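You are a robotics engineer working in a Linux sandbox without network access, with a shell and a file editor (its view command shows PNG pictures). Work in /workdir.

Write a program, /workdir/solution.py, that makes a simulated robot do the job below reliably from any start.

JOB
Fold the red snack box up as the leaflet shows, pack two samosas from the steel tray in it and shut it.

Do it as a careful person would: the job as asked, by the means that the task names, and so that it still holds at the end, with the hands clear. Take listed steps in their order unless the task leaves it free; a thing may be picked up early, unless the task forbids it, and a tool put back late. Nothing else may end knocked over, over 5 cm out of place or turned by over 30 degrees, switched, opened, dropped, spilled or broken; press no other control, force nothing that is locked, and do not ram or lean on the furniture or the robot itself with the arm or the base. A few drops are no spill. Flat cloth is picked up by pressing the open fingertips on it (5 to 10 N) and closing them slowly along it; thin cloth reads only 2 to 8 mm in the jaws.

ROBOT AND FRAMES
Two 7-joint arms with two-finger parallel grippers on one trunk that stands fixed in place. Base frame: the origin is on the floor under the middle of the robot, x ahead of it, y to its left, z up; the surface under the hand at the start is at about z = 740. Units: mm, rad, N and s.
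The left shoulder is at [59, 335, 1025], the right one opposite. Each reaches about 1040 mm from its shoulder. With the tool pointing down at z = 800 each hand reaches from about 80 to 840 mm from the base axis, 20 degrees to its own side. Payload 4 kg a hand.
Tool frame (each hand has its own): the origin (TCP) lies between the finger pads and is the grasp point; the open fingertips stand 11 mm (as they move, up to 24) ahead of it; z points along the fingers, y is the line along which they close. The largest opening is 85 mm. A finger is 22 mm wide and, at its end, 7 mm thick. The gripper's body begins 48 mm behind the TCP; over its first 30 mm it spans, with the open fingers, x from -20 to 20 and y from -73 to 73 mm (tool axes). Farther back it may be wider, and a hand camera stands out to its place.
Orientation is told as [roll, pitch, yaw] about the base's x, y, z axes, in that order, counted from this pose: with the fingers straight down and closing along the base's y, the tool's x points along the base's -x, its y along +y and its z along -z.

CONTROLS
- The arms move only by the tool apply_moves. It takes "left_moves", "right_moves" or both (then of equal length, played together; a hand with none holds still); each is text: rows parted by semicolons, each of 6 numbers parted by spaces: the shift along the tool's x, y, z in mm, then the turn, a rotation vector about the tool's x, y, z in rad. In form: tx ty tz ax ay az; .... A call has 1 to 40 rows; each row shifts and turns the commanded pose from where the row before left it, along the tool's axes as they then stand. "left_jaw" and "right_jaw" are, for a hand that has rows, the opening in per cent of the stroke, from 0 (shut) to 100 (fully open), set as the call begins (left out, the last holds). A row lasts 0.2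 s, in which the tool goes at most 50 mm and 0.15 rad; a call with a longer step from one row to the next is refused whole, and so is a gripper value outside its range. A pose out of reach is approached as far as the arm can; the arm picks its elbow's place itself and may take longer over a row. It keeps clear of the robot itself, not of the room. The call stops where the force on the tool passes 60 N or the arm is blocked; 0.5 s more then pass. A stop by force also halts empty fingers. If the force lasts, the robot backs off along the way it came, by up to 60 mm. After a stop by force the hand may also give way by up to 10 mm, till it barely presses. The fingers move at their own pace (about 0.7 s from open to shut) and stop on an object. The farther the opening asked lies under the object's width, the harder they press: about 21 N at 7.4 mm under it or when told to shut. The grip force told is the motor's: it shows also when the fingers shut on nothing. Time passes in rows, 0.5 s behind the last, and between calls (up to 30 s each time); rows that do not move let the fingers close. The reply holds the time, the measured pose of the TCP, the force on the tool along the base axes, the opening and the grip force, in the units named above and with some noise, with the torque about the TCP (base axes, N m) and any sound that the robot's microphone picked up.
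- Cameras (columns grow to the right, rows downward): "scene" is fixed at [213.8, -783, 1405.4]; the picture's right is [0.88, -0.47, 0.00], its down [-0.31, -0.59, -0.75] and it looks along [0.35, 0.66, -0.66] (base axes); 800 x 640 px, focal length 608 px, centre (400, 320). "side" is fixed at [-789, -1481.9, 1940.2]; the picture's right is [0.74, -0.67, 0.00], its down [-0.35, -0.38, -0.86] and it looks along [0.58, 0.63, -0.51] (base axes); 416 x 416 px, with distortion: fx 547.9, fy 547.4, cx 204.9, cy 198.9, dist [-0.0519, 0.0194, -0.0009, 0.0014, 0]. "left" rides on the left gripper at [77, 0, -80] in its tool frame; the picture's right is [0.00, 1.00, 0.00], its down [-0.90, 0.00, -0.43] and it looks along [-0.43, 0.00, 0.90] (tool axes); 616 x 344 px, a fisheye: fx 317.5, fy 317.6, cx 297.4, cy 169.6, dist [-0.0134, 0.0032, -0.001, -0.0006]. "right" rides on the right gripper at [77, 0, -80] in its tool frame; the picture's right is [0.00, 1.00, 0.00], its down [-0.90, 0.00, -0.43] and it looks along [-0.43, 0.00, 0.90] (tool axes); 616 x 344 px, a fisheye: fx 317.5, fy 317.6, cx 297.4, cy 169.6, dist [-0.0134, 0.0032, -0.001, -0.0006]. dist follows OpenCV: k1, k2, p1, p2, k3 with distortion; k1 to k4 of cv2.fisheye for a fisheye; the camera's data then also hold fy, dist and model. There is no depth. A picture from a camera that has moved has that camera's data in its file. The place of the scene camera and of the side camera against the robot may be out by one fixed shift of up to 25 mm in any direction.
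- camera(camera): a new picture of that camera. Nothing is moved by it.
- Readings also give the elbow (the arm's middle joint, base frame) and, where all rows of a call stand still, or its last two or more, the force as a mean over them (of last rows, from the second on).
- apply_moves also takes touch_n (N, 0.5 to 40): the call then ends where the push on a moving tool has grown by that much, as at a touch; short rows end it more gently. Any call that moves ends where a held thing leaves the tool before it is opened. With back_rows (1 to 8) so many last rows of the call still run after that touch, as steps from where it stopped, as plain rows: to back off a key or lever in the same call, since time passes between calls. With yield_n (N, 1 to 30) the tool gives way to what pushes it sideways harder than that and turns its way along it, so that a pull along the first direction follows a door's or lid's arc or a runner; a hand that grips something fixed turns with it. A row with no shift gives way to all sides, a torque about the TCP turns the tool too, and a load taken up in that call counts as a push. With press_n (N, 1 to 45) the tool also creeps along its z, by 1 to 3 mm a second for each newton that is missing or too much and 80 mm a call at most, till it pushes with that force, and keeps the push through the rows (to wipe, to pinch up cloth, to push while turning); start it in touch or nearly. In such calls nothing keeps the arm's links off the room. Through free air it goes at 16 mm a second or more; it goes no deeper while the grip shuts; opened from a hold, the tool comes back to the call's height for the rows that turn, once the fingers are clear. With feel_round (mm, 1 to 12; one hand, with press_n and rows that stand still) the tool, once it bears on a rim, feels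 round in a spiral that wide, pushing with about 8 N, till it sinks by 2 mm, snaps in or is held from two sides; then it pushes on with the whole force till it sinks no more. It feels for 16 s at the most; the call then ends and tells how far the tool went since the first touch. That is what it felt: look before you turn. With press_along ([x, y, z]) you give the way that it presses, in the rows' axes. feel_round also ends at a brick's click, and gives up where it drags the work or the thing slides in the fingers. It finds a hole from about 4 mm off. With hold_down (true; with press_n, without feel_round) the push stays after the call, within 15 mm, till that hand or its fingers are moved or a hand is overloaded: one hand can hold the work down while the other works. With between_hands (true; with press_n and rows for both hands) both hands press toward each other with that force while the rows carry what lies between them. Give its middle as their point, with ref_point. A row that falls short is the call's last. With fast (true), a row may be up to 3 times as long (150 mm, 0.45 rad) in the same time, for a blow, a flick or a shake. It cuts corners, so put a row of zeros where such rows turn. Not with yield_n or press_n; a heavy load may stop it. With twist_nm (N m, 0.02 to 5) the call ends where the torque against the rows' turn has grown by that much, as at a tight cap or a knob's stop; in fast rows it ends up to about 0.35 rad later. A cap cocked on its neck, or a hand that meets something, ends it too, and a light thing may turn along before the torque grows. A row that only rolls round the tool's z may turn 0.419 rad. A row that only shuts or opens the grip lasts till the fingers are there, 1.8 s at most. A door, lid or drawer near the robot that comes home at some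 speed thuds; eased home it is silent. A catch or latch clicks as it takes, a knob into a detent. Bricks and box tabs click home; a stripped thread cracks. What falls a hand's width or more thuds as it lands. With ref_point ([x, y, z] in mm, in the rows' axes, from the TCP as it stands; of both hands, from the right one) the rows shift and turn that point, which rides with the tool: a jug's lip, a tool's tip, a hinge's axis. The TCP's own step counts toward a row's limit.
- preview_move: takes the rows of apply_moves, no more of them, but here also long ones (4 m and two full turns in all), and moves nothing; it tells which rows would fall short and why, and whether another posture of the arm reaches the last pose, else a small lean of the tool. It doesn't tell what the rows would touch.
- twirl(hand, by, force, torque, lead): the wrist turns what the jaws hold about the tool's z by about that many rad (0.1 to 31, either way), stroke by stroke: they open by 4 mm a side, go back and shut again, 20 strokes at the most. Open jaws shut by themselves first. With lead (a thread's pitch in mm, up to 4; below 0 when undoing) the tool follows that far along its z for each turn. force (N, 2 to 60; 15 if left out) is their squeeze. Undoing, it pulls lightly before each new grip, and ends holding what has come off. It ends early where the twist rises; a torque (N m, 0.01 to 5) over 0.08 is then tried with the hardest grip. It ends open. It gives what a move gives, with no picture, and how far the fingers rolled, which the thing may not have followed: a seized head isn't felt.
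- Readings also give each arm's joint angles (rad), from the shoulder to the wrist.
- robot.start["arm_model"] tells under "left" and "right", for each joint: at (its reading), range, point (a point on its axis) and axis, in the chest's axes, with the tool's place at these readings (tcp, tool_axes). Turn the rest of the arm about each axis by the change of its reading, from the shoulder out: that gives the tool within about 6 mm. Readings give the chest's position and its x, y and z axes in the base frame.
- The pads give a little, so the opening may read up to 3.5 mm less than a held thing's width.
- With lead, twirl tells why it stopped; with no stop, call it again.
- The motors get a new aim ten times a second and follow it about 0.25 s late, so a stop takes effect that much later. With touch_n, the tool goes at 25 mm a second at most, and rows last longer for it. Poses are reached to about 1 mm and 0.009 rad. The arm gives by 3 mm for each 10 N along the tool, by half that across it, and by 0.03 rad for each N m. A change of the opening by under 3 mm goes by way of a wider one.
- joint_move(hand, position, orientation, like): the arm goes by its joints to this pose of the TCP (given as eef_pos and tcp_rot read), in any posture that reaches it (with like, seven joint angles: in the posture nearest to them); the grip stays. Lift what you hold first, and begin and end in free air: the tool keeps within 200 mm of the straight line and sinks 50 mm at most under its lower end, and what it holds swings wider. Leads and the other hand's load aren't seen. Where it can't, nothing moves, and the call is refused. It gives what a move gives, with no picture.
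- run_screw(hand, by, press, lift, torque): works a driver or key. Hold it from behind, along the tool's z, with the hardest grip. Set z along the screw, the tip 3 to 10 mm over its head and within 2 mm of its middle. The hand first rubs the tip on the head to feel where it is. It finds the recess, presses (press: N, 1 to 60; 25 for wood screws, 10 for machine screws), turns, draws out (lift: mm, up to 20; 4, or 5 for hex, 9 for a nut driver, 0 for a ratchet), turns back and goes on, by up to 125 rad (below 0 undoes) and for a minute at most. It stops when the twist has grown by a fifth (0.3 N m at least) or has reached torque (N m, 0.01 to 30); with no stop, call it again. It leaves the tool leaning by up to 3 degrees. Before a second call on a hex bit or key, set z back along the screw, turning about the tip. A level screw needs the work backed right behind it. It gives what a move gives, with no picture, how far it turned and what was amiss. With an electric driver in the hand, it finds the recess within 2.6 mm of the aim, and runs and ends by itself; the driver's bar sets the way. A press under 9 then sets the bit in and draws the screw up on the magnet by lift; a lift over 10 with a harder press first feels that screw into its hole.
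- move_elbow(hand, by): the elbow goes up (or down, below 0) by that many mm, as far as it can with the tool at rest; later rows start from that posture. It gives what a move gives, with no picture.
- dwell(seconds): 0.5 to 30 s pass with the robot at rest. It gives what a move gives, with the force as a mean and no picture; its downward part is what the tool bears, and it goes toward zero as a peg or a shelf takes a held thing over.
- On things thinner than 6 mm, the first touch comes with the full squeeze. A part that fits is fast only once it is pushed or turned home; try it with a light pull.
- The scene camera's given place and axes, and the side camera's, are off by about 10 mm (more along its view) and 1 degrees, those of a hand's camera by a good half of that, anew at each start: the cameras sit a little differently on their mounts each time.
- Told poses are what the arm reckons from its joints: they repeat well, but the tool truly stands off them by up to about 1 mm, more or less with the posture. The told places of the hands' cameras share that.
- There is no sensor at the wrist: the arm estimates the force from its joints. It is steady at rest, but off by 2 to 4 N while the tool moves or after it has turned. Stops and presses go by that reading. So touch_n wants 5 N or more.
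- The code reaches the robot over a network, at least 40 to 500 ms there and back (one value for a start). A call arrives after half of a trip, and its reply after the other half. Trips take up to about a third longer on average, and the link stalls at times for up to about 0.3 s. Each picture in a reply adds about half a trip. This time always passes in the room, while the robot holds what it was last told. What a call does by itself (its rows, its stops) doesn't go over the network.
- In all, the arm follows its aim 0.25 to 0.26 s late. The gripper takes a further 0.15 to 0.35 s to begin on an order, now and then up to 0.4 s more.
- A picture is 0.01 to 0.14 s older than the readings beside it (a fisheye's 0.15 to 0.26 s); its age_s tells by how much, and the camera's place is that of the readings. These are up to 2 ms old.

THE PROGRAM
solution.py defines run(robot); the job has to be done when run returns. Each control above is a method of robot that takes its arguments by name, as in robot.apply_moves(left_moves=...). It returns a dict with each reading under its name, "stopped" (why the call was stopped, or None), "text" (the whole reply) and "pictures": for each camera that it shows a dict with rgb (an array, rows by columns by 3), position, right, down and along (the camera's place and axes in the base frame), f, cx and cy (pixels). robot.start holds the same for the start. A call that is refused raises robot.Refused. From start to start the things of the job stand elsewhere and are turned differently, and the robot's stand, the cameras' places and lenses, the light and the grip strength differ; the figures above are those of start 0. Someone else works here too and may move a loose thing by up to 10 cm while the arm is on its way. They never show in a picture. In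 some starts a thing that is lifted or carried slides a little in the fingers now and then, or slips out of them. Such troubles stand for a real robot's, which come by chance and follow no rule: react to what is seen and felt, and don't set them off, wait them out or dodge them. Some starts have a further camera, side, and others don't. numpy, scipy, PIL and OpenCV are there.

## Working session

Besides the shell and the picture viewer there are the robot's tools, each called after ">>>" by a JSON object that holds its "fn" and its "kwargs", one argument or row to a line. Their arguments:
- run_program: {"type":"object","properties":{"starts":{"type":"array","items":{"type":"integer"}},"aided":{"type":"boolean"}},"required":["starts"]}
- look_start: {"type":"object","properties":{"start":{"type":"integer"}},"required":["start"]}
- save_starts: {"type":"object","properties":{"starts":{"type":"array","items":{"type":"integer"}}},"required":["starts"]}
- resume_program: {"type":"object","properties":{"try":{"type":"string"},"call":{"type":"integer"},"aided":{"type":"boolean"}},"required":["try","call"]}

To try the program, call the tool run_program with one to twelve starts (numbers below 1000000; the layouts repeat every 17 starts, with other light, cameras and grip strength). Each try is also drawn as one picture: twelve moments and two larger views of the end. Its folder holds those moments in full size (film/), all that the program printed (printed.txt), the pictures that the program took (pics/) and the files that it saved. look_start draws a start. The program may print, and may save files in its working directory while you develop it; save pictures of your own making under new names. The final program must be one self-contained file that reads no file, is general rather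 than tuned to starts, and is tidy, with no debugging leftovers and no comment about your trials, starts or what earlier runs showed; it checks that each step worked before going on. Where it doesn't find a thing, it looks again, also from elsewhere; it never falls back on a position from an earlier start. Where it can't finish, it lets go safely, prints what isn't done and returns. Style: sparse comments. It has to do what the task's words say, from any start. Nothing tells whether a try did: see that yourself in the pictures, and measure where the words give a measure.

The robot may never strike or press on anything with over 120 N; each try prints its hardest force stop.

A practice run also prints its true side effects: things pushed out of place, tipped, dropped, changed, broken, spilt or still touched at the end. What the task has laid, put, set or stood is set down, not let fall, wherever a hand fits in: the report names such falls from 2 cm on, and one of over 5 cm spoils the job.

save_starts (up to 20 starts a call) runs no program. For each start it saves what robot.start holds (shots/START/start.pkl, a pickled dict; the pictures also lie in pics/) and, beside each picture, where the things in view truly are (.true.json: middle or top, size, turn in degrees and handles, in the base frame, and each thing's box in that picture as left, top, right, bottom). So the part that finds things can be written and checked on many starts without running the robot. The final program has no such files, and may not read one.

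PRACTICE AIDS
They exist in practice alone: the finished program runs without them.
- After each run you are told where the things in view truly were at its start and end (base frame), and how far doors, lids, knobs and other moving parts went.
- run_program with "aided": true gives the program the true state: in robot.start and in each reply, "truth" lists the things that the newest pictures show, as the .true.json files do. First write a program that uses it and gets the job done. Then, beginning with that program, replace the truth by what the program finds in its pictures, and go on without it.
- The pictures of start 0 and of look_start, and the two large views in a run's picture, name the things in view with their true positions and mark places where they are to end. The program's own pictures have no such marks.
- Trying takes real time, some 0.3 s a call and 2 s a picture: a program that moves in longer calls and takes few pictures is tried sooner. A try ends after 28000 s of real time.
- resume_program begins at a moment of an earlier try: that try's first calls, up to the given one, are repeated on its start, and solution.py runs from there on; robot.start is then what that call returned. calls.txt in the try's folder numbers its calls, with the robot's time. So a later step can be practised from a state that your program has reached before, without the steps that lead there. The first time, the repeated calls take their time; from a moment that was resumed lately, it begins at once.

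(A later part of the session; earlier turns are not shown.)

```bash
cd /workdir && cat src/a_head.py src/b_model.py src/c_vision.py
```

```text
"""Fold the snack box as its leaflet shows, pack two samosas and shut the lid.

Box frame: origin in the middle of the base, u across the box (away from the robot),
v towards the front wall, h up from the table. Lengths in mm, angles in degrees.
"""
import cv2
import numpy as np
from scipy.spatial.transform import Rotation

LEFT, RIGHT = 'left', 'right'
HANDS = (LEFT, RIGHT)
TABLE = 740.0
DEG = np.pi / 180
DOWN = np.diag([-1.0, 1.0, -1.0])


class Failed(Exception):
    """A step could not be done."""


def rot(axis, angle):
    x, y, z = axis
    k = np.array([[0, -z, y], [z, 0, -x], [-y, x, 0]])
    return np.eye(3) + np.sin(angle * DEG) * k + (1 - np.cos(angle * DEG)) * k @ k


def rx(angle):
    return rot((1, 0, 0), angle)


def ry(angle):
    return rot((0, 1, 0), angle)


def rz(angle):
    return rot((0, 0, 1), angle)


def unit(angle):
    return np.array([np.cos(angle * DEG), np.sin(angle * DEG)])


def normed(v):
    return v / (np.linalg.norm(v, axis=-1, keepdims=True) + 1e-12)


def dot(a, b):
    return (a * b).sum(-1)


# ---------------------------------------------------------------- the box

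CARD = 3.0
WALL = 49.0
SIDE_U, EAR_V, END_V, WING_U, LID = 96.5, 88.3, 91.6, 92.1, 172.6
TOP = 6.8


def strip(v0, w0, v1, w1):
    return [(-w0, v0), (w0, v0), (w1, v1), (-w1, v1)]


def blank():
    """Panels as name: (parent, a point of the crease, its axis, outline in the flat blank)."""
    front, back = END_V + WALL, -END_V - WALL
    panels = {
        'base': (None, (0, 0), (0, 0), strip(-END_V, SIDE_U, END_V, SIDE_U)),
        'front': ('base', (0, END_V), (1, 0), strip(END_V, 96.5, front, 96.5)),
        'top': ('front', (0, front), (1, 0), strip(front, 92.3, front + TOP, 92.3)),
        'inner': ('top', (0, front + TOP), (1, 0), strip(front + TOP, 92.3, 195.6, 92.3)),
        'back': ('base', (0, -END_V), (-1, 0), strip(-END_V, 96.5, back, 96.5)),
        'lid': ('back', (0, back), (-1, 0), strip(back, WING_U, back - LID, WING_U)),
        'flap': ('lid', (0, back - LID), (-1, 0), strip(back - LID, 86.6, -353.8, 76.6)),
    }
    side = [(SIDE_U, -EAR_V), (145.5, -EAR_V), (145.5, EAR_V), (SIDE_U, EAR_V)]
    wing = [(WING_U + d, back - s) for s, d in
            ((5, 0), (8, 9), (15, 20), (26, 29), (49, 41), (149, 41), (166, 0))]
    for s in (1, -1):
        panels['side', s] = ('base', (s * SIDE_U, 0), (0, -s), np.multiply(side, (s, 1)))
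        panels['wing', s] = ('lid', (s * WING_U, 0), (0, -s), np.multiply(wing, (s, 1)))
        for e, end in ((1, 149), (-1, 143.7)):
            ear = [(99.5, EAR_V), (143.7, EAR_V), (143.7, end - 19), (133, end), (99.5, end)]
            panels['ear', s, e] = (('side', s), (0, e * EAR_V), (e, 0), np.multiply(ear, (s, e)))
    return panels


class Panel:
    def __init__(self, parent, point, axis, outline):
        self.parent = parent
        self.point, self.axis = np.r_[point, 0.0], np.r_[axis, 0.0]
        corners = np.array(outline, float)
        edges = np.roll(corners, -1, 0) - corners
        out = normed(edges[:, ::-1] * (1, -1))
        self.out = out * np.sign(dot(corners - corners.mean(0), out))[:, None]
        self.reach = dot(corners, self.out)
        marks = []
        for corner, edge, out in zip(corners, edges, self.out):
            n = max(1, int(np.linalg.norm(edge) / 6))
            marks += [np.r_[corner + edge * (k + 0.5) / n, normed(edge), out] for k in range(n)]
        self.marks = np.array(marks)


PANELS = {name: Panel(*spec) for name, spec in blank().items()}
NAMES = list(PANELS)
STATE = ['x', 'y', 'turn'] + NAMES[1:]
CARRIES = np.eye(len(NAMES), dtype=bool)
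for child, name in enumerate(NAMES[1:], 1):
    CARRIES[:, child] |= CARRIES[:, NAMES.index(PANELS[name].parent)]
WOOD, GREY, RED = 0, 1, 2


class Box:
    """Place of the base and the angle of every crease."""

    def __init__(self, values):
        self.values = np.array(values, float)
        self.origin = np.r_[self.values[:2], TABLE]
        self.axes = rz(self.values[2])
        frames = {'base': (self.axes, self.origin + (0, 0, CARD / 2))}
        for name in NAMES[1:]:
            panel = PANELS[name]
            R, t = frames[panel.parent]
            Q = R @ rot(panel.axis, self[name])
            frames[name] = Q, t + (R - Q) @ panel.point
        self.frames = frames

    def __getitem__(self, key):
        return self.values[STATE.index(key)]

    def changed(self, changes):
        values = self.values.copy()
        for key, value in changes.items():
            values[STATE.index(key)] = value
        return Box(values)

    def world(self, point):
        return self.origin + np.asarray(point, float) @ self.axes.T

    def local(self, point):
        return (np.asarray(point, float) - self.origin) @ self.axes

    def cast(self, eye, points):
        """Colour and panel that the rays from eye through points meet first."""
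        depth = np.full(len(points), np.inf)
        colour, owner = np.full(len(points), WOOD), np.full(len(points), -1)
        for k, (name, panel) in enumerate(PANELS.items()):
            R, t = self.frames[name]
            o, d = (eye - t) @ R, (points - eye) @ R
            face = np.sign(o[2]) * CARD / 2
            for w, tone in ((face, GREY if face > 0 else RED), (-face, WOOD)):
                s = (w - o[2]) / (d[:, 2] + 1e-9)
                hit = ((o[:2] + s[:, None] * d[:, :2]) @ panel.out.T < panel.reach + 0.01).all(1)
                hit &= (s > 0) & (s < depth)
                depth[hit], colour[hit], owner[hit] = s[hit], tone, k
        return colour, owner

    def outline(self, eye, pixel):
        """Points on the borders of grey or red faces that show against another colour."""
        parts = []
        for k, (name, panel) in enumerate(PANELS.items()):
            R, t = self.frames[name]
            face = np.sign((eye - t) @ R[:, 2]) * CARD / 2
            m = panel.marks
            parts.append(np.c_[m[:, :2] @ R[:, :2].T + t + face * R[:, 2], m[:, 2:4] @ R[:, :2].T,
                               m[:, 4:] @ R[:, :2].T, np.tile((k, GREY if face > 0 else RED), (len(m), 1))])
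        m = np.vstack(parts)
        points, owner, colour = m[:, :3], m[:, 9].astype(int), m[:, 10].astype(int)
        across = normed(np.cross(points - eye, m[:, 3:6]))
        across *= (np.sign(dot(across, m[:, 6:9])) * np.linalg.norm(points - eye, axis=1) * pixel)[:, None]
        keep = np.arange(len(points))
        for k in (-1, 4.5, 1.5, -3.5):
            seen, first = self.cast(eye, points[keep] + k * across[keep])
            same = seen == colour[keep]
            keep = keep[same & (first == owner[keep]) if k == -1 else same == (k < 0)]
        return points[keep], across[keep], owner[keep], colour[keep]


# ---------------------------------------------------------------- seeing

SHOULDER = {LEFT: np.array([60.0, 330, 1025]), RIGHT: np.array([60.0, -330, 1025])}
UPPER_ARM, FOREARM, WRIST = 421.0, 314.4, 309.5


def tool_pose(reading, hand):
    R = Rotation.from_euler('xyz', reading[hand + '_tcp_rot']).as_matrix() @ DOWN
    return np.array(reading[hand + '_eef_pos'], float), R


def tip_length(opening):
    return float(np.interp(opening, (15, 30, 45, 60, 75, 85), (24.2, 23.4, 21.7, 18.9, 14.7, 11)))


def hand_spheres(pose, opening, whole=True):
    """The hand as rows of x, y, z, radius; without whole, only the fingers."""
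    half, tip = opening / 2, tip_length(opening)
    balls = [(0, s * y, z, r) for s in (1, -1) for y, z, r in (
        (half + 3, tip - 8, 12), (half + 3, tip - 22, 12), (half + 5, tip - 36, 14),
        (0.7 * half + 18, tip - 54, 20), (0.3 * half + 40, -62, 22))]
    if whole:
        balls += [(0, 0, z, 44) for z in range(-85, -330, -45)]
        balls += [(80, 0, -95, 32), (-42, 0, -113, 28), (50, 22, -180, 28), (50, -22, -180, 28)]
    balls = np.array(balls, float)
    return np.c_[pose[0] + balls[:, :3] @ pose[1].T, balls[:, 3]]


def robot_spheres(reading, camera):
    """What of the robot may stand in the way of that camera."""
    parts = []
    for hand in HANDS:
        p, R = pose = tool_pose(reading, hand)
        parts.append(hand_spheres(pose, reading[hand + '_opening'], hand != camera))
        if hand != camera:
            elbow = reading[hand + '_elbow']
            links = np.r_[np.linspace(p - WRIST * R[:, 2], elbow, 8), np.linspace(elbow, SHOULDER[hand], 9)]
            parts.append(np.c_[links, np.full(len(links), 55)])
    return np.vstack(parts)


class View:
    """One picture. A mount is the camera's true shift and turn in its own axes."""

    def __init__(self, camera, picture, reading):
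        self.camera, self.picture = camera, picture
        self.told = np.array([picture[k] for k in ('right', 'down', 'along')], float).T
        self.pixel = 1 / picture['f']
        self.spheres = robot_spheres(reading, camera)
        r, g, b = cv2.split(np.log(cv2.GaussianBlur(picture['rgb'].astype(np.float32), (0, 0), 0.7) + 8))
        self.warmth, self.redness, self.yellowness = r - b, r - g, g - b
        self.maps = {GREY: np.clip((0.7 - self.warmth) / 0.6, 0, 1.5),
                     RED: np.clip((self.redness - 0.25) / 0.7, 0, 1.2)}
        self.mount(np.zeros(6))

    def mount(self, mount):
        self.eye = np.array(self.picture['position'], float) + self.told @ mount[:3]
        self.axes = self.told @ Rotation.from_rotvec(mount[3:] * DEG).as_matrix()
        return self

    def project(self, points):
        c = self.picture
        x, y, z = np.moveaxis((points - self.eye) @ self.axes, -1, 0)
        if c.get('model') == 'fisheye':
            r = np.hypot(x, y) + 1e-9
            t = np.arctan2(r, z)
            scale = t * np.polyval(np.r_[c['dist'][3::-1], 1], t * t) / r
            a, b = x * scale, y * scale
            ahead = t < 1.05
        else:
            a, b = x / np.maximum(z, 1), y / np.maximum(z, 1)
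            ahead = (z > 1) & (a * a + b * b < 1.5)
            if 'dist' in c:
                k1, k2, p1, p2, k3 = c['dist']
                r2 = a * a + b * b
                scale = np.polyval((k3, k2, k1, 1), r2)
                a, b = (a * scale + 2 * p1 * a * b + p2 * (r2 + 2 * a * a),
                        b * scale + 2 * p2 * a * b + p1 * (r2 + 2 * b * b))
        col, row = c['cx'] + c['f'] * a, c['cy'] + c.get('fy', c['f']) * b
        return np.where(ahead, col, -9).astype(np.float32), row.astype(np.float32)

    def sample(self, image, points):
        """Values of image at a two-dimensional array of points; nan outside the picture."""
        return cv2.remap(image, *self.project(points), cv2.INTER_LINEAR, borderValue=np.nan)

    def hidden(self, points):
        rays, centres = points - self.eye, self.spheres[:, :3] - self.eye
        along = normed(rays) @ centres.T
        inside = dot(centres, centres) - along ** 2 < (self.spheres[:, 3] + 3) ** 2
        return (inside & (along > 0) & (along < np.linalg.norm(rays, axis=-1)[..., None] + 10)).any(-1)

    def edges(self, box, span):
        """Expected border points and how many pixels off each is found; nan where it is not."""
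        points, across, owner, colour = box.outline(self.eye, self.pixel)
        steps = np.arange(-span - 3, span + 4)
        lines = points[:, None] + steps[:, None] * across[:, None]
        profile = np.zeros(lines.shape[:2], np.float32)
        for tone in (GREY, RED):
            if (colour == tone).any():
                profile[colour == tone] = self.sample(self.maps[tone], lines[colour == tone])
        keep = np.isfinite(profile[:, span:span + 7]).all(1) & ~self.hidden(points)
        points, across, owner, p = points[keep], across[keep], owner[keep], profile[keep]
        inside = (p[:, :-6] + p[:, 1:-5] + p[:, 2:-4]) / 3
        outside = (p[:, 4:-2] + p[:, 5:-1] + p[:, 6:]) / 3
        drop = np.nan_to_num(np.where(inside > 0.5, inside - outside, 0))
        best = np.argmax(np.minimum(drop, 0.6) + 0.3 * drop - 0.2 * (steps[3:-3] / span) ** 2, 1)
        rows = np.arange(len(p))[:, None]
        window = best[:, None] + np.arange(7)
        fall = np.maximum(-np.diff(np.nan_to_num(p[rows, window]), axis=1), 0) ** 2
        offset = steps[best + 3] + fall @ np.arange(-2.5, 3) / (fall.sum(1) + 1e-9)
        found = drop[rows[:, 0], best] > 0.3
        found &= ~self.hidden(points + offset[:, None] * across)
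        return points, across, owner, np.where(found, offset, np.nan)


class Fit:
    """Moves the box model, and with calibrate the camera mounts, onto the borders seen."""

    def __init__(self, views, box, spread, mounts, calibrate=False, spans=(20, 12, 8, 5, 4, 4)):
        cameras = sorted({v.camera for v in views}) if calibrate else []
        self.mounts = dict(mounts)
        start = np.r_[box.values, np.ravel([mounts[c] for c in cameras])]
        loose = [(6, 6, 15, 0.7, 0.7, 0.7) if c in HANDS else (20, 20, 30, 1.5, 1.5, 1.5) for c in cameras]
        prior = 1 / np.r_[spread, np.ravel(loose)] ** 2
        x, n = start.copy(), len(STATE)
        for span in spans:
            J, error, weight, owners = self.measure(views, Box(x[:n]), span, cameras)
            found = np.isfinite(error)
            J, e, step = J[found], error[found], np.zeros(len(x))
            for scale in np.geomspace(span / 2, max(span / 8, 0.8), 4):
                w = weight[found] / (1 + ((e - J @ step) / scale) ** 2) ** 2
                H = J.T @ (J * w[:, None]) + np.diag(prior)
                step = np.linalg.solve(H, J.T @ (w * e) + prior * (start - x))
            x += step
            for k, c in enumerate(cameras):
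                self.mounts[c] = x[n + 6 * k:n + 6 * k + 6]
        self.box = Box(x[:n])
        self.sigma = dict(zip(STATE, np.sqrt(np.diag(np.linalg.inv(H)))))
        agree = np.zeros(len(error), bool)
        agree[found] = np.abs(e - J @ step) < 2
        self.expected = np.bincount(owners, minlength=len(NAMES))
        self.agreeing = np.bincount(owners, agree, minlength=len(NAMES))

    def measure(self, views, box, span, cameras):
        creases = [(R @ PANELS[k].axis, t + R @ PANELS[k].point) for k, (R, t) in box.frames.items()]
        axes, pivots = np.array(creases).transpose(1, 0, 2)
        axes[0], pivots[0] = (0, 0, 1), box.origin
        parts = []
        for view in views:
            points, across, owner, offset = view.mount(self.mounts[view.camera]).edges(box, span)
            grad = across / dot(across, across)[:, None]
            turns = dot(np.cross(points[:, None] - pivots, grad[:, None]), axes) * DEG * CARRIES.T[owner]
            own = -np.c_[grad @ view.axes, np.cross(points - view.eye, grad) @ view.axes * DEG]
            J = np.hstack([grad[:, :2], turns] + [own * (c == view.camera) for c in cameras])
            parts.append((J, offset, np.full(len(J), 0.25), owner))
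        return [np.concatenate(part) for part in zip(*parts)]

    def support(self, *names):
        """Share of the expected border that was seen, and how many points that is."""
        pick = [NAMES.index(name) for name in names] or slice(None)
        agreeing = self.agreeing[pick].sum()
        return agreeing / max(self.expected[pick].sum(), 1), agreeing

    def score(self):
        return self.agreeing.sum() - 0.5 * self.expected.sum()


def table_grid(centre, half, cell):
    x, y = np.meshgrid(*[np.arange(c - r, c + r + 1, cell) for c, r in zip(centre, half)])
    return np.stack([x, y, np.full(x.shape, TABLE + CARD)], -1)


def search_box(views, box, half, turns, cell=6):
    """The best few places of the box, as it is folded, within half of where it is thought to be."""
    reach = np.array((420, 420))
    area = table_grid(box.origin[:2], reach + half, cell)
    patch = table_grid(box.origin[:2], reach, cell)
    kernel = np.ones((7, 7), np.uint8)
    images = []
    for view in views:
        shown = ~view.hidden(area)
        grey, red = (np.minimum(view.sample(view.maps[tone], area), 1) for tone in (GREY, RED))
        wood = 1 - np.maximum(grey, red)
        images.append([np.nan_to_num(m - 0.5) * shown.astype(np.float32) for m in (wood, grey, red)])
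    places = []
    for turn in turns:
        turned, total = box.changed({'turn': turn}), 0
        for view, maps in zip(views, images):
            colour, owner = (a.reshape(patch.shape[:2]) for a in turned.cast(view.eye, patch.reshape(-1, 3)))
            body = (owner >= 0).astype(np.uint8)
            masks = (2.0 * (cv2.dilate(body, kernel) - body), colour == GREY, colour == RED)
            total += sum(cv2.matchTemplate(m, k.astype(np.float32), cv2.TM_CCORR) for m, k in zip(maps, masks))
        row, col = np.unravel_index(total.argmax(), total.shape)
        x, y = box.origin[:2] - half + cell * np.array((col, row))
        places.append((total.max(), turned.changed({'x': x, 'y': y})))
    return [place for _, place in sorted(places, key=lambda p: -p[0])[:3]]


def bare_wood(view):
    return ((view.warmth > 0.33) & (view.redness < 0.45) & (view.yellowness > 0.18)
            & (view.yellowness < 0.6)).astype(np.float32)


SAMOSA = 19.5


def find_samosas(view, centre, half, cell):
    """Yellow triangles as (middle, direction of one tip), the clearest first."""
    wood = bare_wood(view) > 0
    wood = np.median(view.yellowness[wood]) if wood.mean() > 0.05 else 0.33
    area = table_grid(centre, (half, half), cell)
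    image = np.minimum(*[view.sample(view.yellowness, area + (0, 0, h)) for h in (2, 19)]) - wood
    image = np.where(np.isnan(image) | view.hidden(area), 0, np.clip(image, -0.15, 0.25)).astype(np.float32)
    spots = table_grid((0, 0), np.full(2, cell * np.ceil(48 / cell)), cell)[..., :2]
    scores = []
    for angle in range(0, 120, 5):
        sides = spots @ np.array([-unit(angle + k) for k in (0, 120, 240)]).T - SAMOSA
        out = sides.max(-1)
        near = np.linalg.norm(spots, axis=-1) < 34
        masks = [near & (out < -1), near & (out < 0) & (out > -4)]
        masks += [near & (sides[..., k] == out) & (out > 0) & (out < 5) for k in range(3)]
        body, rim, *around = [cv2.filter2D(image, -1, np.float32(m / m.sum())) for m in masks]
        clear = (body > 0.05) & (rim - np.max(around, 0) > 0.04)
        scores.append(np.where(clear, rim - np.mean(around, 0), 0))
    scores, found = np.array(scores), []
    while scores.max() > 0.07:
        k, row, col = np.unravel_index(scores.argmax(), scores.shape)
        found.append((area[row, col, :2], 5 * k))
        scores[:, np.linalg.norm(area - area[row, col], axis=-1) < 40] = 0
    return found
```

```bash
cd /workdir && cat src/d_rig.py src/e_steps.py
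```

```text
# ---------------------------------------------------------------- moving

CLOSED = (0, 0, 24.2)
OPEN = 85.0
NEAREST, FARTHEST = 268, 700
YAW_GAP = {LEFT: -30, RIGHT: 20}


class Blocked(Exception):
    """A move ended early."""


class Slipped(Exception):
    """What the hand carried has left it."""


def attitude(yaw, slant=0, lean=0):
    """Hand turned by yaw, its wrist tipped by slant towards +u and by lean towards +v."""
    return rx(-lean) @ ry(slant) @ rz(yaw)


def pad(side, opening):
    """The end of one finger's pad, in the tool frame."""
    return 0, side * opening / 2, tip_length(opening)


def room(hand, pose):
    """How far the wrist stays inside the arm's reach."""
    distance = np.linalg.norm(pose[0] - WRIST * pose[1][:, 2] - SHOULDER[hand])
    return min(FARTHEST - distance, distance - NEAREST)


def gap(a, b):
    return (np.linalg.norm(a[:, None, :3] - b[:, :3], axis=-1) - a[:, 3:] - b[:, 3]).min()


def posture(hand, pose, swivel=15):
    """Joint angles for a pose, with the elbow up and the wrist unflipped."""
    s = -1 if hand == LEFT else 1
    w = pose[0] - WRIST * pose[1][:, 2] - SHOULDER[hand]
    n, w = min(np.linalg.norm(w), UPPER_ARM + FOREARM - 1), normed(w)
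    lift = np.arccos((UPPER_ARM ** 2 + n * n - FOREARM ** 2) / (2 * UPPER_ARM * n))
    bend = np.arccos((n * n - UPPER_ARM ** 2 - FOREARM ** 2) / (2 * UPPER_ARM * FOREARM)) / DEG
    y = rot(w, swivel * s) @ normed(np.cross((0, 0, 1), w))
    z = np.cos(lift) * w + np.sin(lift) * np.cross(w, y)
    upper = np.c_[np.cross(y, z), y, z]
    shoulder, wrist = (Rotation.from_matrix(m).as_euler('ZYZ', degrees=True)
                       for m in (upper, (upper @ ry(bend)).T @ pose[1] @ rz(180)))
    if abs(wrist[0]) > 90:
        wrist = wrist * (1, -1, 1) + (180, 0, 180)
    return (np.r_[shoulder, bend, wrist] * (s, 1, -s, 1, -s, 1, -s) + 180) % 360 - 180


def tilt_and_yaw(hand, R):
    """The yaw is counted so that turning never crosses the gap of the last joint."""
    axis = np.cross((0, 0, 1), -R[:, 2])
    tilt = normed(axis) * np.arctan2(np.linalg.norm(axis), -R[2, 2])
    rest = Rotation.from_rotvec(-tilt).as_matrix() @ R @ DOWN
    return np.r_[tilt / DEG, (np.arctan2(rest[1, 0], rest[0, 0]) / DEG - YAW_GAP[hand]) % 360 + YAW_GAP[hand]]


def between(hand, a, b, step, turn):
    """Poses from a to b in rows of at most step mm and turn degrees."""
    q0, q1 = tilt_and_yaw(hand, a[1]), tilt_and_yaw(hand, b[1])
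    if abs(q1[3] - q0[3]) > 320:
        q1[3] -= 360 * np.sign(q1[3] - q0[3])
    angle = np.linalg.norm(q1[:3] - q0[:3]) + abs(q1[3] - q0[3])
    n = max(1, int(np.ceil(max(np.linalg.norm(b[0] - a[0]) / step, angle / turn))))
    return [(p, Rotation.from_rotvec(q[:3] * DEG).as_matrix() @ rz(q[3]) @ DOWN)
            for p, q in zip(np.linspace(a[0], b[0], n + 1), np.linspace(q0, q1, n + 1))][1:]


def as_rows(poses):
    return '; '.join('%.3f %.3f %.3f %.5f %.5f %.5f' % (
        *(b[0] - a[0]) @ a[1], *Rotation.from_matrix(a[1].T @ b[1]).as_rotvec()) for a, b in zip(poses, poses[1:]))


class Rig:
    """The two hands, their cameras and what is known of the box."""

    def __init__(self, robot):
        self.robot, self.reading = robot, robot.start
        self.aim = {hand: self.measured(hand) for hand in HANDS}
        self.mounts = {camera: np.zeros(6) for camera in HANDS + ('scene',)}
        self.box = self.fit = self.holder = self.held = None
        self.clicks = self.packed = 0

    def measured(self, hand):
        return tool_pose(self.reading, hand)

    def opening(self, hand):
        return self.reading[hand + '_opening']

    def force(self, hand):
        return np.array(self.reading[hand + '_contact_force']) @ self.box.axes

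    def tip(self, hand, tip=CLOSED):
        p, R = self.measured(hand)
        return self.box.local(p + R @ tip)

    def at(self, point, turn, tip=CLOSED):
        """The pose that puts the tool's point tip at a point of the box frame."""
        R = self.box.axes @ turn @ DOWN
        return self.box.world(point) - R @ tip, R

    def shifted(self, hand, shift):
        return self.aim[hand][0] + self.box.axes @ shift, self.aim[hand][1]

    def easiest(self, hand, options, poses):
        """The first option whose poses are well within reach, else the one nearest to that."""
        rooms = [min(0, *(room(hand, pose) for pose in poses(option))) for option in options]
        return options[int(np.argmax(rooms))]

    def note(self, reply):
        self.reading = reply
        self.clicks += reply['text'].count('click')

    def sync(self, hand):
        self.aim[hand] = self.measured(hand)

    def wait(self, seconds):
        self.note(self.robot.dwell(seconds=seconds))

    def play(self, paths, **options):
        """Runs the rows of one or both hands; True if a touch ended them."""
        for k in range(0, len(next(iter(paths.values()))), 40):
            chunk = {hand: path[k:k + 40] for hand, path in paths.items()}
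            rows = {hand + '_moves': as_rows([self.aim[hand]] + path) for hand, path in chunk.items()}
            self.note(self.robot.apply_moves(**rows, **options))
            text, stopped = self.reading['text'], self.reading['stopped']
            short = 'out of reach' in text
            for hand, path in chunk.items():
                self.aim[hand] = self.measured(hand) if stopped or short or 'press_n' in options else path[-1]
            if 'left the tool' in text:
                raise Slipped()
            if short or stopped and not {'touch_n', 'press_n'} & set(options):
                raise Blocked(stopped or 'out of reach')
            if stopped:
                return True
        return False

    def move(self, hand, *poses, step=40, turn=8, jaw=None, carrying=False, **options):
        if jaw is not None:
            options[hand + '_jaw'] = float(np.clip(100 * jaw / OPEN, 0, 100))
        path = [self.aim[hand]]
        for pose in poses:
            path += between(hand, path[-1], pose, step, turn)
        try:
            return self.play({hand: path[1:]}, **options)
        except Slipped:
            if carrying:
                raise
            nearest = np.argmin([np.linalg.norm(p - self.aim[hand][0]) for p, _ in path])
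            return self.move(hand, *path[min(nearest + 1, len(path) - 1):], step=step, turn=turn, **options)

    def shift(self, hand, shift, **options):
        return self.move(hand, self.shifted(hand, shift), **options)

    def jaw(self, hand, opening, rows=4, **options):
        self.move(hand, *[self.aim[hand]] * rows, jaw=opening, **options)

    def travel(self, hand, *poses, **options):
        """A move through free air; afterwards the aim is where the hand really is."""
        self.move(hand, *poses, poses[-1], poses[-1], **options)
        self.sync(hand)

    def straighten(self, hand, pose=None):
        """Takes the arm by its joints into its plain posture, if it has strayed from that."""
        target = pose or self.aim[hand]
        plain = posture(hand, target)
        if pose or np.abs(np.array(self.reading[hand + '_joint angles']) / DEG - plain).max() > 50:
            angles = Rotation.from_matrix(target[1] @ DOWN).as_euler('xyz')
            self.note(self.robot.joint_move(hand=hand, position=target[0].tolist(), orientation=angles.tolist(),
                                            like=(plain * DEG).tolist()))
            self.sync(hand)

    def viewpoint(self, hand, point, height, yaw=180, lean=0):
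        def pose(option):
            return self.at((*point, 0), attitude(yaw, option[0], lean + option[1]), (0, 0, height))
        return pose(self.easiest(hand, [(0, 0), (-10, 0), (-10, 8), (-20, 10), (-25, 20)], lambda o: [pose(o)]))

    def home(self, hand):
        """Back to the hand's own end of the box, from where it sees the box."""
        if hand == self.holder:
            self.let_go()
        tall = hand == RIGHT and self.box['back'] > 15
        pose = self.viewpoint(hand, (50, 130 if hand == LEFT else -170), 340 if tall else 200)
        rise = self.box.local(pose[0])[2] - self.box.local(self.aim[hand][0])[2]
        self.travel(hand, self.shifted(hand, (0, 0, np.clip(rise, 0, 200 if tall else 90))), pose)
        self.straighten(hand)

    def hold(self, hand, point, lean, force, preload=(0, 0)):
        """Presses the base on the table with shut fingers, pushing sideways by preload newtons."""
        if self.holder == hand and self.held == (point, lean, force, preload):
            return
        if self.holder:
            self.let_go() if self.holder == hand else self.home(self.holder)
        slant = self.easiest(hand, (0, -10, 10, -20, -30), lambda s: [self.at((*point, 0), attitude(180, s, lean))])
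        turn = attitude(180, slant, lean)
        self.travel(hand, self.at((*point, 90), turn), jaw=0)
        self.move(hand, self.at((*point, 16), turn))
        if not self.shift(hand, (0, 0, -22), step=3, touch_n=5) or self.tip(hand)[2] > 14:
            raise Blocked('no base under the hand')
        self.holder, self.held = hand, (point, lean, force, preload)
        inward = normed((SHOULDER[hand] - self.aim[hand][0]) * (1, 1, 0)) @ self.box.axes
        self.strain = inward * force / 6 + np.r_[preload, 0] / 1.3
        down = self.aim[hand][1].T @ (0, 0, -1)
        self.move(hand, *[self.aim[hand]] * 4, *[self.shifted(hand, self.strain)] * 5,
                  press_n=force, hold_down=True, press_along=down.tolist())

    def let_go(self):
        hand, self.holder = self.holder, None
        self.travel(hand, *[self.shifted(hand, (0, 0, up) - self.strain) for up in (0, 10, 20, 30, 90)])

    def view(self, camera):
        picture = self.robot.camera(camera=camera)['pictures'][camera]
        return View(camera, picture, self.reading).mount(self.mounts[camera])

    def look(self, expected=None, others=()):
        """Measures the box anew. Expected angles are for creases just bent; others are further guesses."""
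        expected = expected or {}
        self.wait(0.5)
        views = [self.view(camera) for camera in self.mounts]
        guess = self.box.changed(expected)
        spread = [10, 10, 4] + [15 if k in expected else 4 if abs(guess[k]) > 3 else 1 for k in STATE[3:]]

        def best(boxes):
            return max((Fit(views, box, spread, self.mounts) for box in boxes), key=Fit.score)

        guesses = [guess] + [guess.changed(other) for other in others]
        fit = best(guesses[:1])
        if others and min(fit.support(name)[0] for name in expected) < 0.6:
            fit = best(guesses)
        if fit.support()[0] < 0.55:
            turns = guess['turn'] + np.arange(-30, 31, 5)
            fit = best([fit.box] + search_box(views, fit.box, np.array((132, 132)), turns))
        self.fit = fit
        if fit.support()[0] < 0.45:
            raise Blocked('the box is not to be seen')
        moved = np.linalg.norm(fit.box.origin - self.box.origin)
        self.box = fit.box
        return moved


# ---------------------------------------------------------------- folding

def scan(name, angles):
    return [{name: angle} for angle in angles]


def fold_side(rig, s, extra):
    """Rubs the side's edge up with one pad of the open hand, then bends the side well past upright."""
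    name, turn, tip = ('side', s), attitude(90, 3 * s), pad(-s, OPEN)

    def at(u, v, h):
        return rig.at((u * s, v, h), turn, tip)

    def edge(angle):
        return WALL * (unit(angle) - (1, 0))

    def face(angle):
        u, h = (SIDE_U, 1.5) + 39 * unit(angle) + 0.5 * unit(angle + 90)
        return at(u, -30, h)

    rig.hold(LEFT, (-30 * s, 45), 30, 42, (8 * s, 0))
    rig.travel(RIGHT, at(150, -70, 130), at(150, 5, 90), jaw=OPEN)
    if rig.look() > 12:
        raise Blocked('the box has moved')
    if rig.box[name] < 12:
        rig.move(RIGHT, at(150, 5, 8))
        rig.move(RIGHT, at(150, 5, -1.5), at(132.5 - extra, 5, -1.5), step=5)
        rig.move(RIGHT, *[at(132.5 - extra + u, 5, h) for u, h in map(edge, range(4, 41, 4))])
        rig.move(RIGHT, at(150, 5, 25), step=10)
    else:
        rig.move(RIGHT, at(152, 5, 25))
    rig.move(RIGHT, at(152, -30, 3), step=10)
    over = 147 + extra
    rig.move(RIGHT, *[at(140.5 + u, -30, max(3, h - 11)) for u, h in map(edge, range(15, 76, 6))],
             *map(face, np.linspace(82, over, 9)))
    rig.wait(6)
    rig.move(RIGHT, *map(face, np.linspace(over - 12, 72, 6)))
    rig.shift(RIGHT, (0, -20, 70))
    rig.home(RIGHT)
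    rig.look({name: 82}, scan(name, (0, 20, 40, 60, 105)))


def fold_ear(rig, s, e, extra):
    """Sweeps an ear inwards with the shut fingers."""
    name = 'ear', s, e
    hand, yaw, over = (LEFT, 250, 135 + extra) if e > 0 else (RIGHT, 100 - 10 * s, 155 + extra / 2)
    if e > 0:
        rig.hold(RIGHT, (0, -50), -30, 35)
    else:
        rig.hold(LEFT, (0, 55), 30, 30)

    def at(slant, angle, h=10, clear=0):
        turn = attitude(yaw, slant, 10 * e)
        along, out = np.r_[unit(90 + angle) * (s, e), 0], np.r_[unit(angle) * (s, e), 0]
        finger = np.abs(out @ turn[:, :2]) @ (11, 7)
        return rig.at(((SIDE_U + 1.5) * s, EAR_V * e, h) + 40 * along + (1.5 + finger + clear) * out, turn)

    slant = rig.easiest(hand, (0, -10, 10, -20), lambda k: [at(k, 0), at(k, over)])
    rig.travel(hand, at(slant, 0, 110, 24), jaw=0)
    if rig.look() > 12:
        raise Blocked('the box has moved')
    rig.move(hand, at(slant, 0, 10, 24), at(slant, 0, 10, 8), *[at(slant, a) for a in np.linspace(5, over, 16)], step=20)
    rig.wait(5)
    rig.move(hand, *[at(slant, a) for a in np.linspace(over - 15, 60, 5)], at(slant, 60, 100), step=20)
    rig.home(hand)
    rig.look({name: 80 if e > 0 else 90}, scan(name, (0, 20, 40, 60, 110)))


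def inner_point(front, top, inner, r):
    """v and h of the inner wall's red face, r from its crease."""
    return ((END_V, 1.5) + WALL * unit(front) + TOP * unit(front + top)
            + r * unit(front + top + inner) + 1.5 * unit(front + top + inner - 90))


def fold_front(rig, extra):
    """Rubs the front edge up, raises the front wall and rolls its two strips over the ears."""
    def at(point, lean, slant=0):
        return rig.at((0, *point), attitude(180, slant, lean), (0, 7, 24.2))

    rig.hold(RIGHT, (0, -50), -30, 35)
    rig.travel(LEFT, at((203, 100), -3), jaw=0)
    if rig.look() > 12:
        raise Blocked('the box has moved')
    slant = rig.easiest(LEFT, (0, -10, -20, -30), lambda k: [at((200, 12), 25, k), at((54, 50), 0, k)])
    rig.move(LEFT, at((203, 8), -3))
    if inner_point(rig.box['front'], rig.box['top'], rig.box['inner'], 48)[1] < 14:
        rig.move(LEFT, at((203, -1.5), -3), at((187 - extra, -1.5), -3), step=5)
        rig.move(LEFT, *[at((v - extra, h), -3) for v, h in ((187, 8), (184, 18), (177, 31), (167, 44))], step=5)
        rig.wait(3)
    rig.move(LEFT, at((203, 30), 0), at((200, 12), 25, slant), at((185, 12), 25, slant), step=10)
    path = [inner_point(a, 21, 9, 48) - 15 * unit(65) for a in (10, 20, 30)]
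    path += [inner_point(a, 22, 9, 34) for a in range(45, 90, 11)]
    rig.move(LEFT, *[at(point, 25, slant) for point in path], step=5)
    path = []
    for a in range(45, 121, 15):
        top = np.interp(a, (30, 60, 120), (22, 30, 34))
        point = inner_point(89, top, a - top, 34) - (0, np.interp(a, (60, 120), (0, 3)))
        path.append(at(point, np.interp(a, (30, 90), (25, 0)), slant))
    rig.move(LEFT, *path, step=2)
    rig.wait(5)
    rig.move(LEFT, *[at(point, 0, slant) for point in ((52, 60), (65, 90), (100, 115), (160, 125))], step=15)
    rig.home(LEFT)
    rig.look({'front': 50, 'top': 27, 'inner': 38},
             [dict(front=f, top=t, inner=i) for f in (0, 30, 70) for t, i in ((0, 0), (20, 5), (35, 50))])


def lock_front(rig, extra):
    """Pinches the inner wall against the front wall and presses the wall's top till the tabs click."""
    def at(point, opening, lean, slant):
        return rig.at((0, *point), attitude(180, slant, lean), pad(-1, opening))

    rig.hold(RIGHT, (0, -50), -30, 35)
    slant = rig.easiest(LEFT, (0, -10, -20, -30), lambda k: [at((150, 28), OPEN, 45, k), at((90, 17), 9, 0, k)])
    rig.travel(LEFT, at((180, 90), OPEN, 45, slant), jaw=OPEN)
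    rig.move(LEFT, at((150, 28), OPEN, 45, slant))
    rig.move(LEFT, *[at(point, OPEN, 45, slant) for point in ((125, 27), (110, 30), (94, 31))], step=6)
    for a in (70, 85, 100, 112, 124, 136, 148, 160, 170):
        top = np.interp(a, (70, 120, 170), (22, 25, 45))
        outer = np.array((93.5, np.interp(a, (70, 110, 170), (31, 28, 18))))
        v, h = inner_point(89, top, a - top, 36) - outer
        opening = np.hypot(v, h)
        rig.move(LEFT, *[at(outer, opening, np.arctan2(h, -v) / DEG, slant)] * 2, jaw=opening, step=4)
    rig.move(LEFT, *[rig.at((0, EAR_V, 17), attitude(180, slant))] * 4, jaw=0)
    rig.let_go()
    turn = rig.easiest(RIGHT, [attitude(90, *tilt) for tilt in ((-20, -20), (-20, -10), (-20, 0), (-20, 15))],
                       lambda k: [rig.at((-75, 85, 54), k)])
    rig.move(RIGHT, rig.at((-75, 50, 100), turn), rig.at((-75, 85, 70), turn))
    rig.shift(RIGHT, (0, -3, -32 - extra), step=2)
    rig.clicks = 0
    for opening in (13.5, 0, 13, 0, 13):
        rig.jaw(LEFT, opening, 5)
        if opening and rig.clicks >= 2:
            break
    rig.shift(RIGHT, (-10, -20, 70))
    rig.home(RIGHT)
    rig.jaw(LEFT, 40, 3)
    rig.home(LEFT)
    upright = {name: 90 for name in (('side', 1), ('side', -1), ('ear', 1, 1), ('ear', -1, 1))}
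    rig.box = rig.box.changed(upright)
    rig.look({'front': 90, 'top': 85, 'inner': 94},
             [dict(front=f, top=t, inner=i) for f in (50, 70) for t, i in ((27, 38), (35, 70))])


def fold_back(rig, extra):
    """Tips the box to get a finger under the lid, swings the lid up and bends the back wall at its top."""
    def at(point, slant):
        return rig.at((0, *point), attitude(90, slant, -35), (-11, 0, 24.2))

    def on_lid(back, rise, r):
        return (-END_V, -1.5) + WALL * unit(180 - back) + r * unit(180 - rise)

    def on_wall(back, r=43):
        return (-END_V, 1.5) + r * unit(180 - back) + 1.5 * unit(270 - back)

    slant = rig.easiest(RIGHT, (0, 10, -10, 20, -20, -30), lambda k: [at((-375, 18), k), at((-100, 30), k)])
    if rig.box['back'] + rig.box['lid'] < 20:
        grip_slant = rig.easiest(LEFT, (0, -10, -20), lambda k: [rig.at((0, EAR_V, 22), attitude(180, k, -9))])

        def tipped(angle, h=22):
            return rig.at((0, 93, 0) + rx(-angle) @ (0, EAR_V - 93, h), attitude(180, grip_slant, angle))

        rig.travel(LEFT, tipped(0, 90), jaw=40)
        rig.travel(RIGHT, at((-375, 90), slant), jaw=0)
        rig.move(LEFT, tipped(0))
        rig.jaw(LEFT, 3.4)
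        rig.move(LEFT, *map(tipped, (3, 6, 9 + extra / 2)))
        rig.move(RIGHT, at((-375, 18), slant), at((-334, 18), slant), step=20)
        rig.move(LEFT, *map(tipped, (6, 3, 0)))
        rig.jaw(LEFT, 34, 3)
        rig.shift(LEFT, (0, 0, 70))
        rig.hold(LEFT, (0, -15), 25, 35)
        rig.move(RIGHT, *[at(on_lid(8, rise, 193), slant) for rise in (15, 30, 45, 60, 70, 80)])
        rig.move(RIGHT, at(on_lid(8, 80, 30), slant), at(on_lid(8, 82, 14), slant))
    else:
        rig.hold(LEFT, (0, -15), 25, 35)
        rig.travel(RIGHT, at((-380, 280), slant), at((-380, 30), slant), at(on_lid(8, 20, 30), slant), jaw=0)
    rig.move(RIGHT, *[at(on_lid(back, 90, 14), slant) for back in (15, 25, 35, 45)],
             *[at(point, slant) for point in (on_wall(55, 55), on_wall(65, 45), on_wall(80), on_wall(95))], step=20)
    rig.wait(5)
    rig.move(RIGHT, *[at(on_wall(back), slant) for back in (75, 60, 45, 35)], at((-260, 50), slant))
    rig.move(RIGHT, at((-300, 200), slant), rig.at((50, -280, 320), attitude(140, 0, -15)))
    rig.box = rig.box.changed({'back': 44})
    rig.home(RIGHT)
    rig.look({'back': 44, 'lid': 32}, [dict(back=b, lid=k) for b in (0, 20, 35, 55) for k in (0, 20, 35, 50)])


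def on_lid(rig, point, turn, tip=CLOSED, back=0):
    """A pose in the lid's frame: u across, f out of its grey face, s up from its crease."""
    wall, lid = rig.box['back'] - back / 2, rig.box['lid'] - back / 2
    frame = rx(90 - wall - lid)
    crease = np.r_[0, (-END_V, 1.5) + WALL * unit(180 - wall)]
    return rig.at(crease + frame @ point, frame @ turn, tip)


def roll_wing(rig, s, extra):
    """Grips a wing from above and turns it inwards."""
    def grip(slant, angle, height=134):
        spin = rz(angle * s)
        return on_lid(rig, (WING_U * s, 0, height) + spin @ (31 * s, 0, 0), spin @ attitude(180, slant * s))

    name = 'wing', s
    rig.hold(LEFT, (0, -55), 20, 42)
    slant = rig.easiest(RIGHT, (14, 11, 8), lambda k: [grip(k, 0), grip(k, 118)])
    rig.look()
    start = max(rig.box[name], 0)
    rig.travel(RIGHT, grip(slant, start, 290), grip(slant, start, 250), jaw=50)
    rig.move(RIGHT, grip(slant, start))
    rig.jaw(RIGHT, 0)
    rig.move(RIGHT, *[grip(slant, a) for a in np.linspace(start, 118, 12)[1:]], turn=6)
    rig.wait(5)
    rig.move(RIGHT, *[grip(slant, a) for a in np.linspace(118, 70, 5)])
    rig.jaw(RIGHT, 32, 3)
    rig.move(RIGHT, grip(slant, 70, 280))
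    rig.home(RIGHT)
    rig.look({name: 68}, scan(name, (0, 20, 45, 90)))


def pinch_wing(rig, s, extra):
    """Takes wing and lid between the fingers and presses the wing flat, so that it stays bent."""
    def fork(u, opening, front, height=140):
        middle = front - opening / 2
        return on_lid(rig, (u * s, middle, height), attitude(180, 0, -0.6 * middle), (0, 0, 23.5))

    name = 'wing', s
    rig.hold(LEFT, (0, -55), 20, 42)
    rig.travel(RIGHT, fork(135, 42, 30, 280), jaw=42)
    rig.move(RIGHT, fork(135, 42, 30))
    rig.move(RIGHT, fork(78 - extra, 42, 30), step=6)
    rig.move(RIGHT, *[fork(78 - extra, *jaws) for jaws in ((42, 30), (30, 24), (20, 17), (9, 8))], jaw=9)
    rig.wait(5)
    rig.move(RIGHT, *[fork(80, 42, 30)] * 3, jaw=42)
    rig.move(RIGHT, fork(135, 42, 30), fork(135, 42, 30, 280), step=15)
    rig.home(RIGHT)
    rig.look({name: 99}, scan(name, (68, 85, 115)))


def roll_flap(rig, extra):
    """Grips the flap and bends it forward while drawing the lid back, out of the other arm's way."""
    def grip(share, angle, height=9):
        spin = rx(-angle)
        return on_lid(rig, (20, 0, LID) + spin @ (0, 0, height), spin @ attitude(180, -10), back=34 * share)

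    rig.hold(LEFT, (0, 5), 25, 25)
    rig.look()
    start, over = max(rig.box['flap'], 0), 95 + extra
    rig.travel(RIGHT, grip(0, start, 90), jaw=50)
    rig.move(RIGHT, grip(0, start))
    rig.jaw(RIGHT, 0)
    rig.move(RIGHT, *[grip(k, start + k * (over - start)) for k in np.linspace(0, 1, 10)[1:]], turn=6)
    rig.wait(4)
    rig.move(RIGHT, *[grip(*pair) for pair in ((1, 80), (1, 68), (1, 56), (0.7, 56), (0.4, 56), (0.2, 56))])
    rig.jaw(RIGHT, 42, 3)
    rig.move(RIGHT, grip(0.2, 56, 90))
    rig.home(RIGHT)
    rig.home(LEFT)
    rig.look({'flap': 53, 'back': 37, 'lid': 29}, scan('flap', (0, 25, 75)))


def lid_point(back, lid, s, clear=0, flap=0, d=0):
    """v and h of the red face, s along the lid and d along its flap."""
    slope = 180 - back - lid
    return ((-END_V, 1.5) + WALL * unit(180 - back) + s * unit(slope) + d * unit(slope - flap)
            + (1.5 + clear) * unit(slope - flap + 90))


def shut_lid(rig, extra):
    """The right hand lowers the lid; the left tucks the flap in behind the front wall and presses the lid home."""
    def behind(point, slant):
        return rig.at((0, *point), attitude(90, slant, -35), (-11, 0, 24.2))

    def ahead(point, lean, tip):
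        return rig.at((0, *point), attitude(180, left_slant, lean), tip)

    def on_flap(lid, flap, d, clear=0, inward=0):
        return ahead(lid_point(86, lid, LID, clear, flap, d) - (inward, 0), 32, pad(-1, 33))

    left_slant = rig.easiest(LEFT, (0, -10, -20), lambda k: [
        rig.at((0, v, 30), attitude(180, k, lean)) for v, lean in ((120, 45), (65, 8))])
    slant = rig.easiest(RIGHT, (0, 10, 20, -10), lambda k: [behind((-95, 40), k), behind((-220, 130), k)])
    back, lid = rig.box['back'], rig.box['lid']
    rig.move(LEFT, *[ahead(point, 45, (0, 7, 24.2)) for point in ((120, 100), (110, 30), (93.5, 30))], step=20, jaw=0)
    rig.travel(RIGHT, rig.at((0, -280, 310), attitude(90, slant, -35)), behind(lid_point(back, lid, 100, 35), slant), jaw=0)
    rig.move(RIGHT, *[behind(lid_point(*angles, 100), slant) for angles in (
        (back, lid), (55, 32), (70, 36), (85, 40), (91, 47), (91, 57))], step=8)
    rig.shift(LEFT, (0, 40, 10))
    rig.travel(LEFT, ahead((160, 170), 32, pad(-1, 33)), jaw=33)
    rig.look({'back': 85, 'lid': 64})
    rig.move(LEFT, on_flap(64, 53, 24, 25), on_flap(64, 53, 24), on_flap(67, 54, 24), step=15)
    rig.move(RIGHT, *[behind(point, slant) for point in ((-30, 130), (-125, 90), (-115, 40), (-95, 40))], step=20)
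    rig.move(LEFT, *[on_flap(*angles, 0, 2) for angles in (
        (67, 75, 24), (69, 95, 23), (74, 102, 22), (79, 100, 22), (84, 96, 22))], step=3)
    v, h = rig.tip(LEFT, pad(1, 33))[1:] - (0, 1)
    rig.move(LEFT, *[ahead((v, h), 32 - 6 * k, pad(1, 33 + 7 * k)) for k in range(1, 5)], jaw=61)
    rig.move(LEFT, ahead((v + 1, 49 - extra), 8, pad(1, 61)), step=2)
    rig.wait(6)
    rig.shift(LEFT, (0, 0, 15), step=3)
    rig.shift(RIGHT, (0, -60, 60))
    rig.box = rig.box.changed({'back': 0})
    rig.home(LEFT)
    rig.home(RIGHT)
    rig.look({'back': 88, 'lid': 92, 'flap': 87}, [dict(back=b, lid=k, flap=55) for b in (50, 70, 85) for k in (40, 60, 80)])
```

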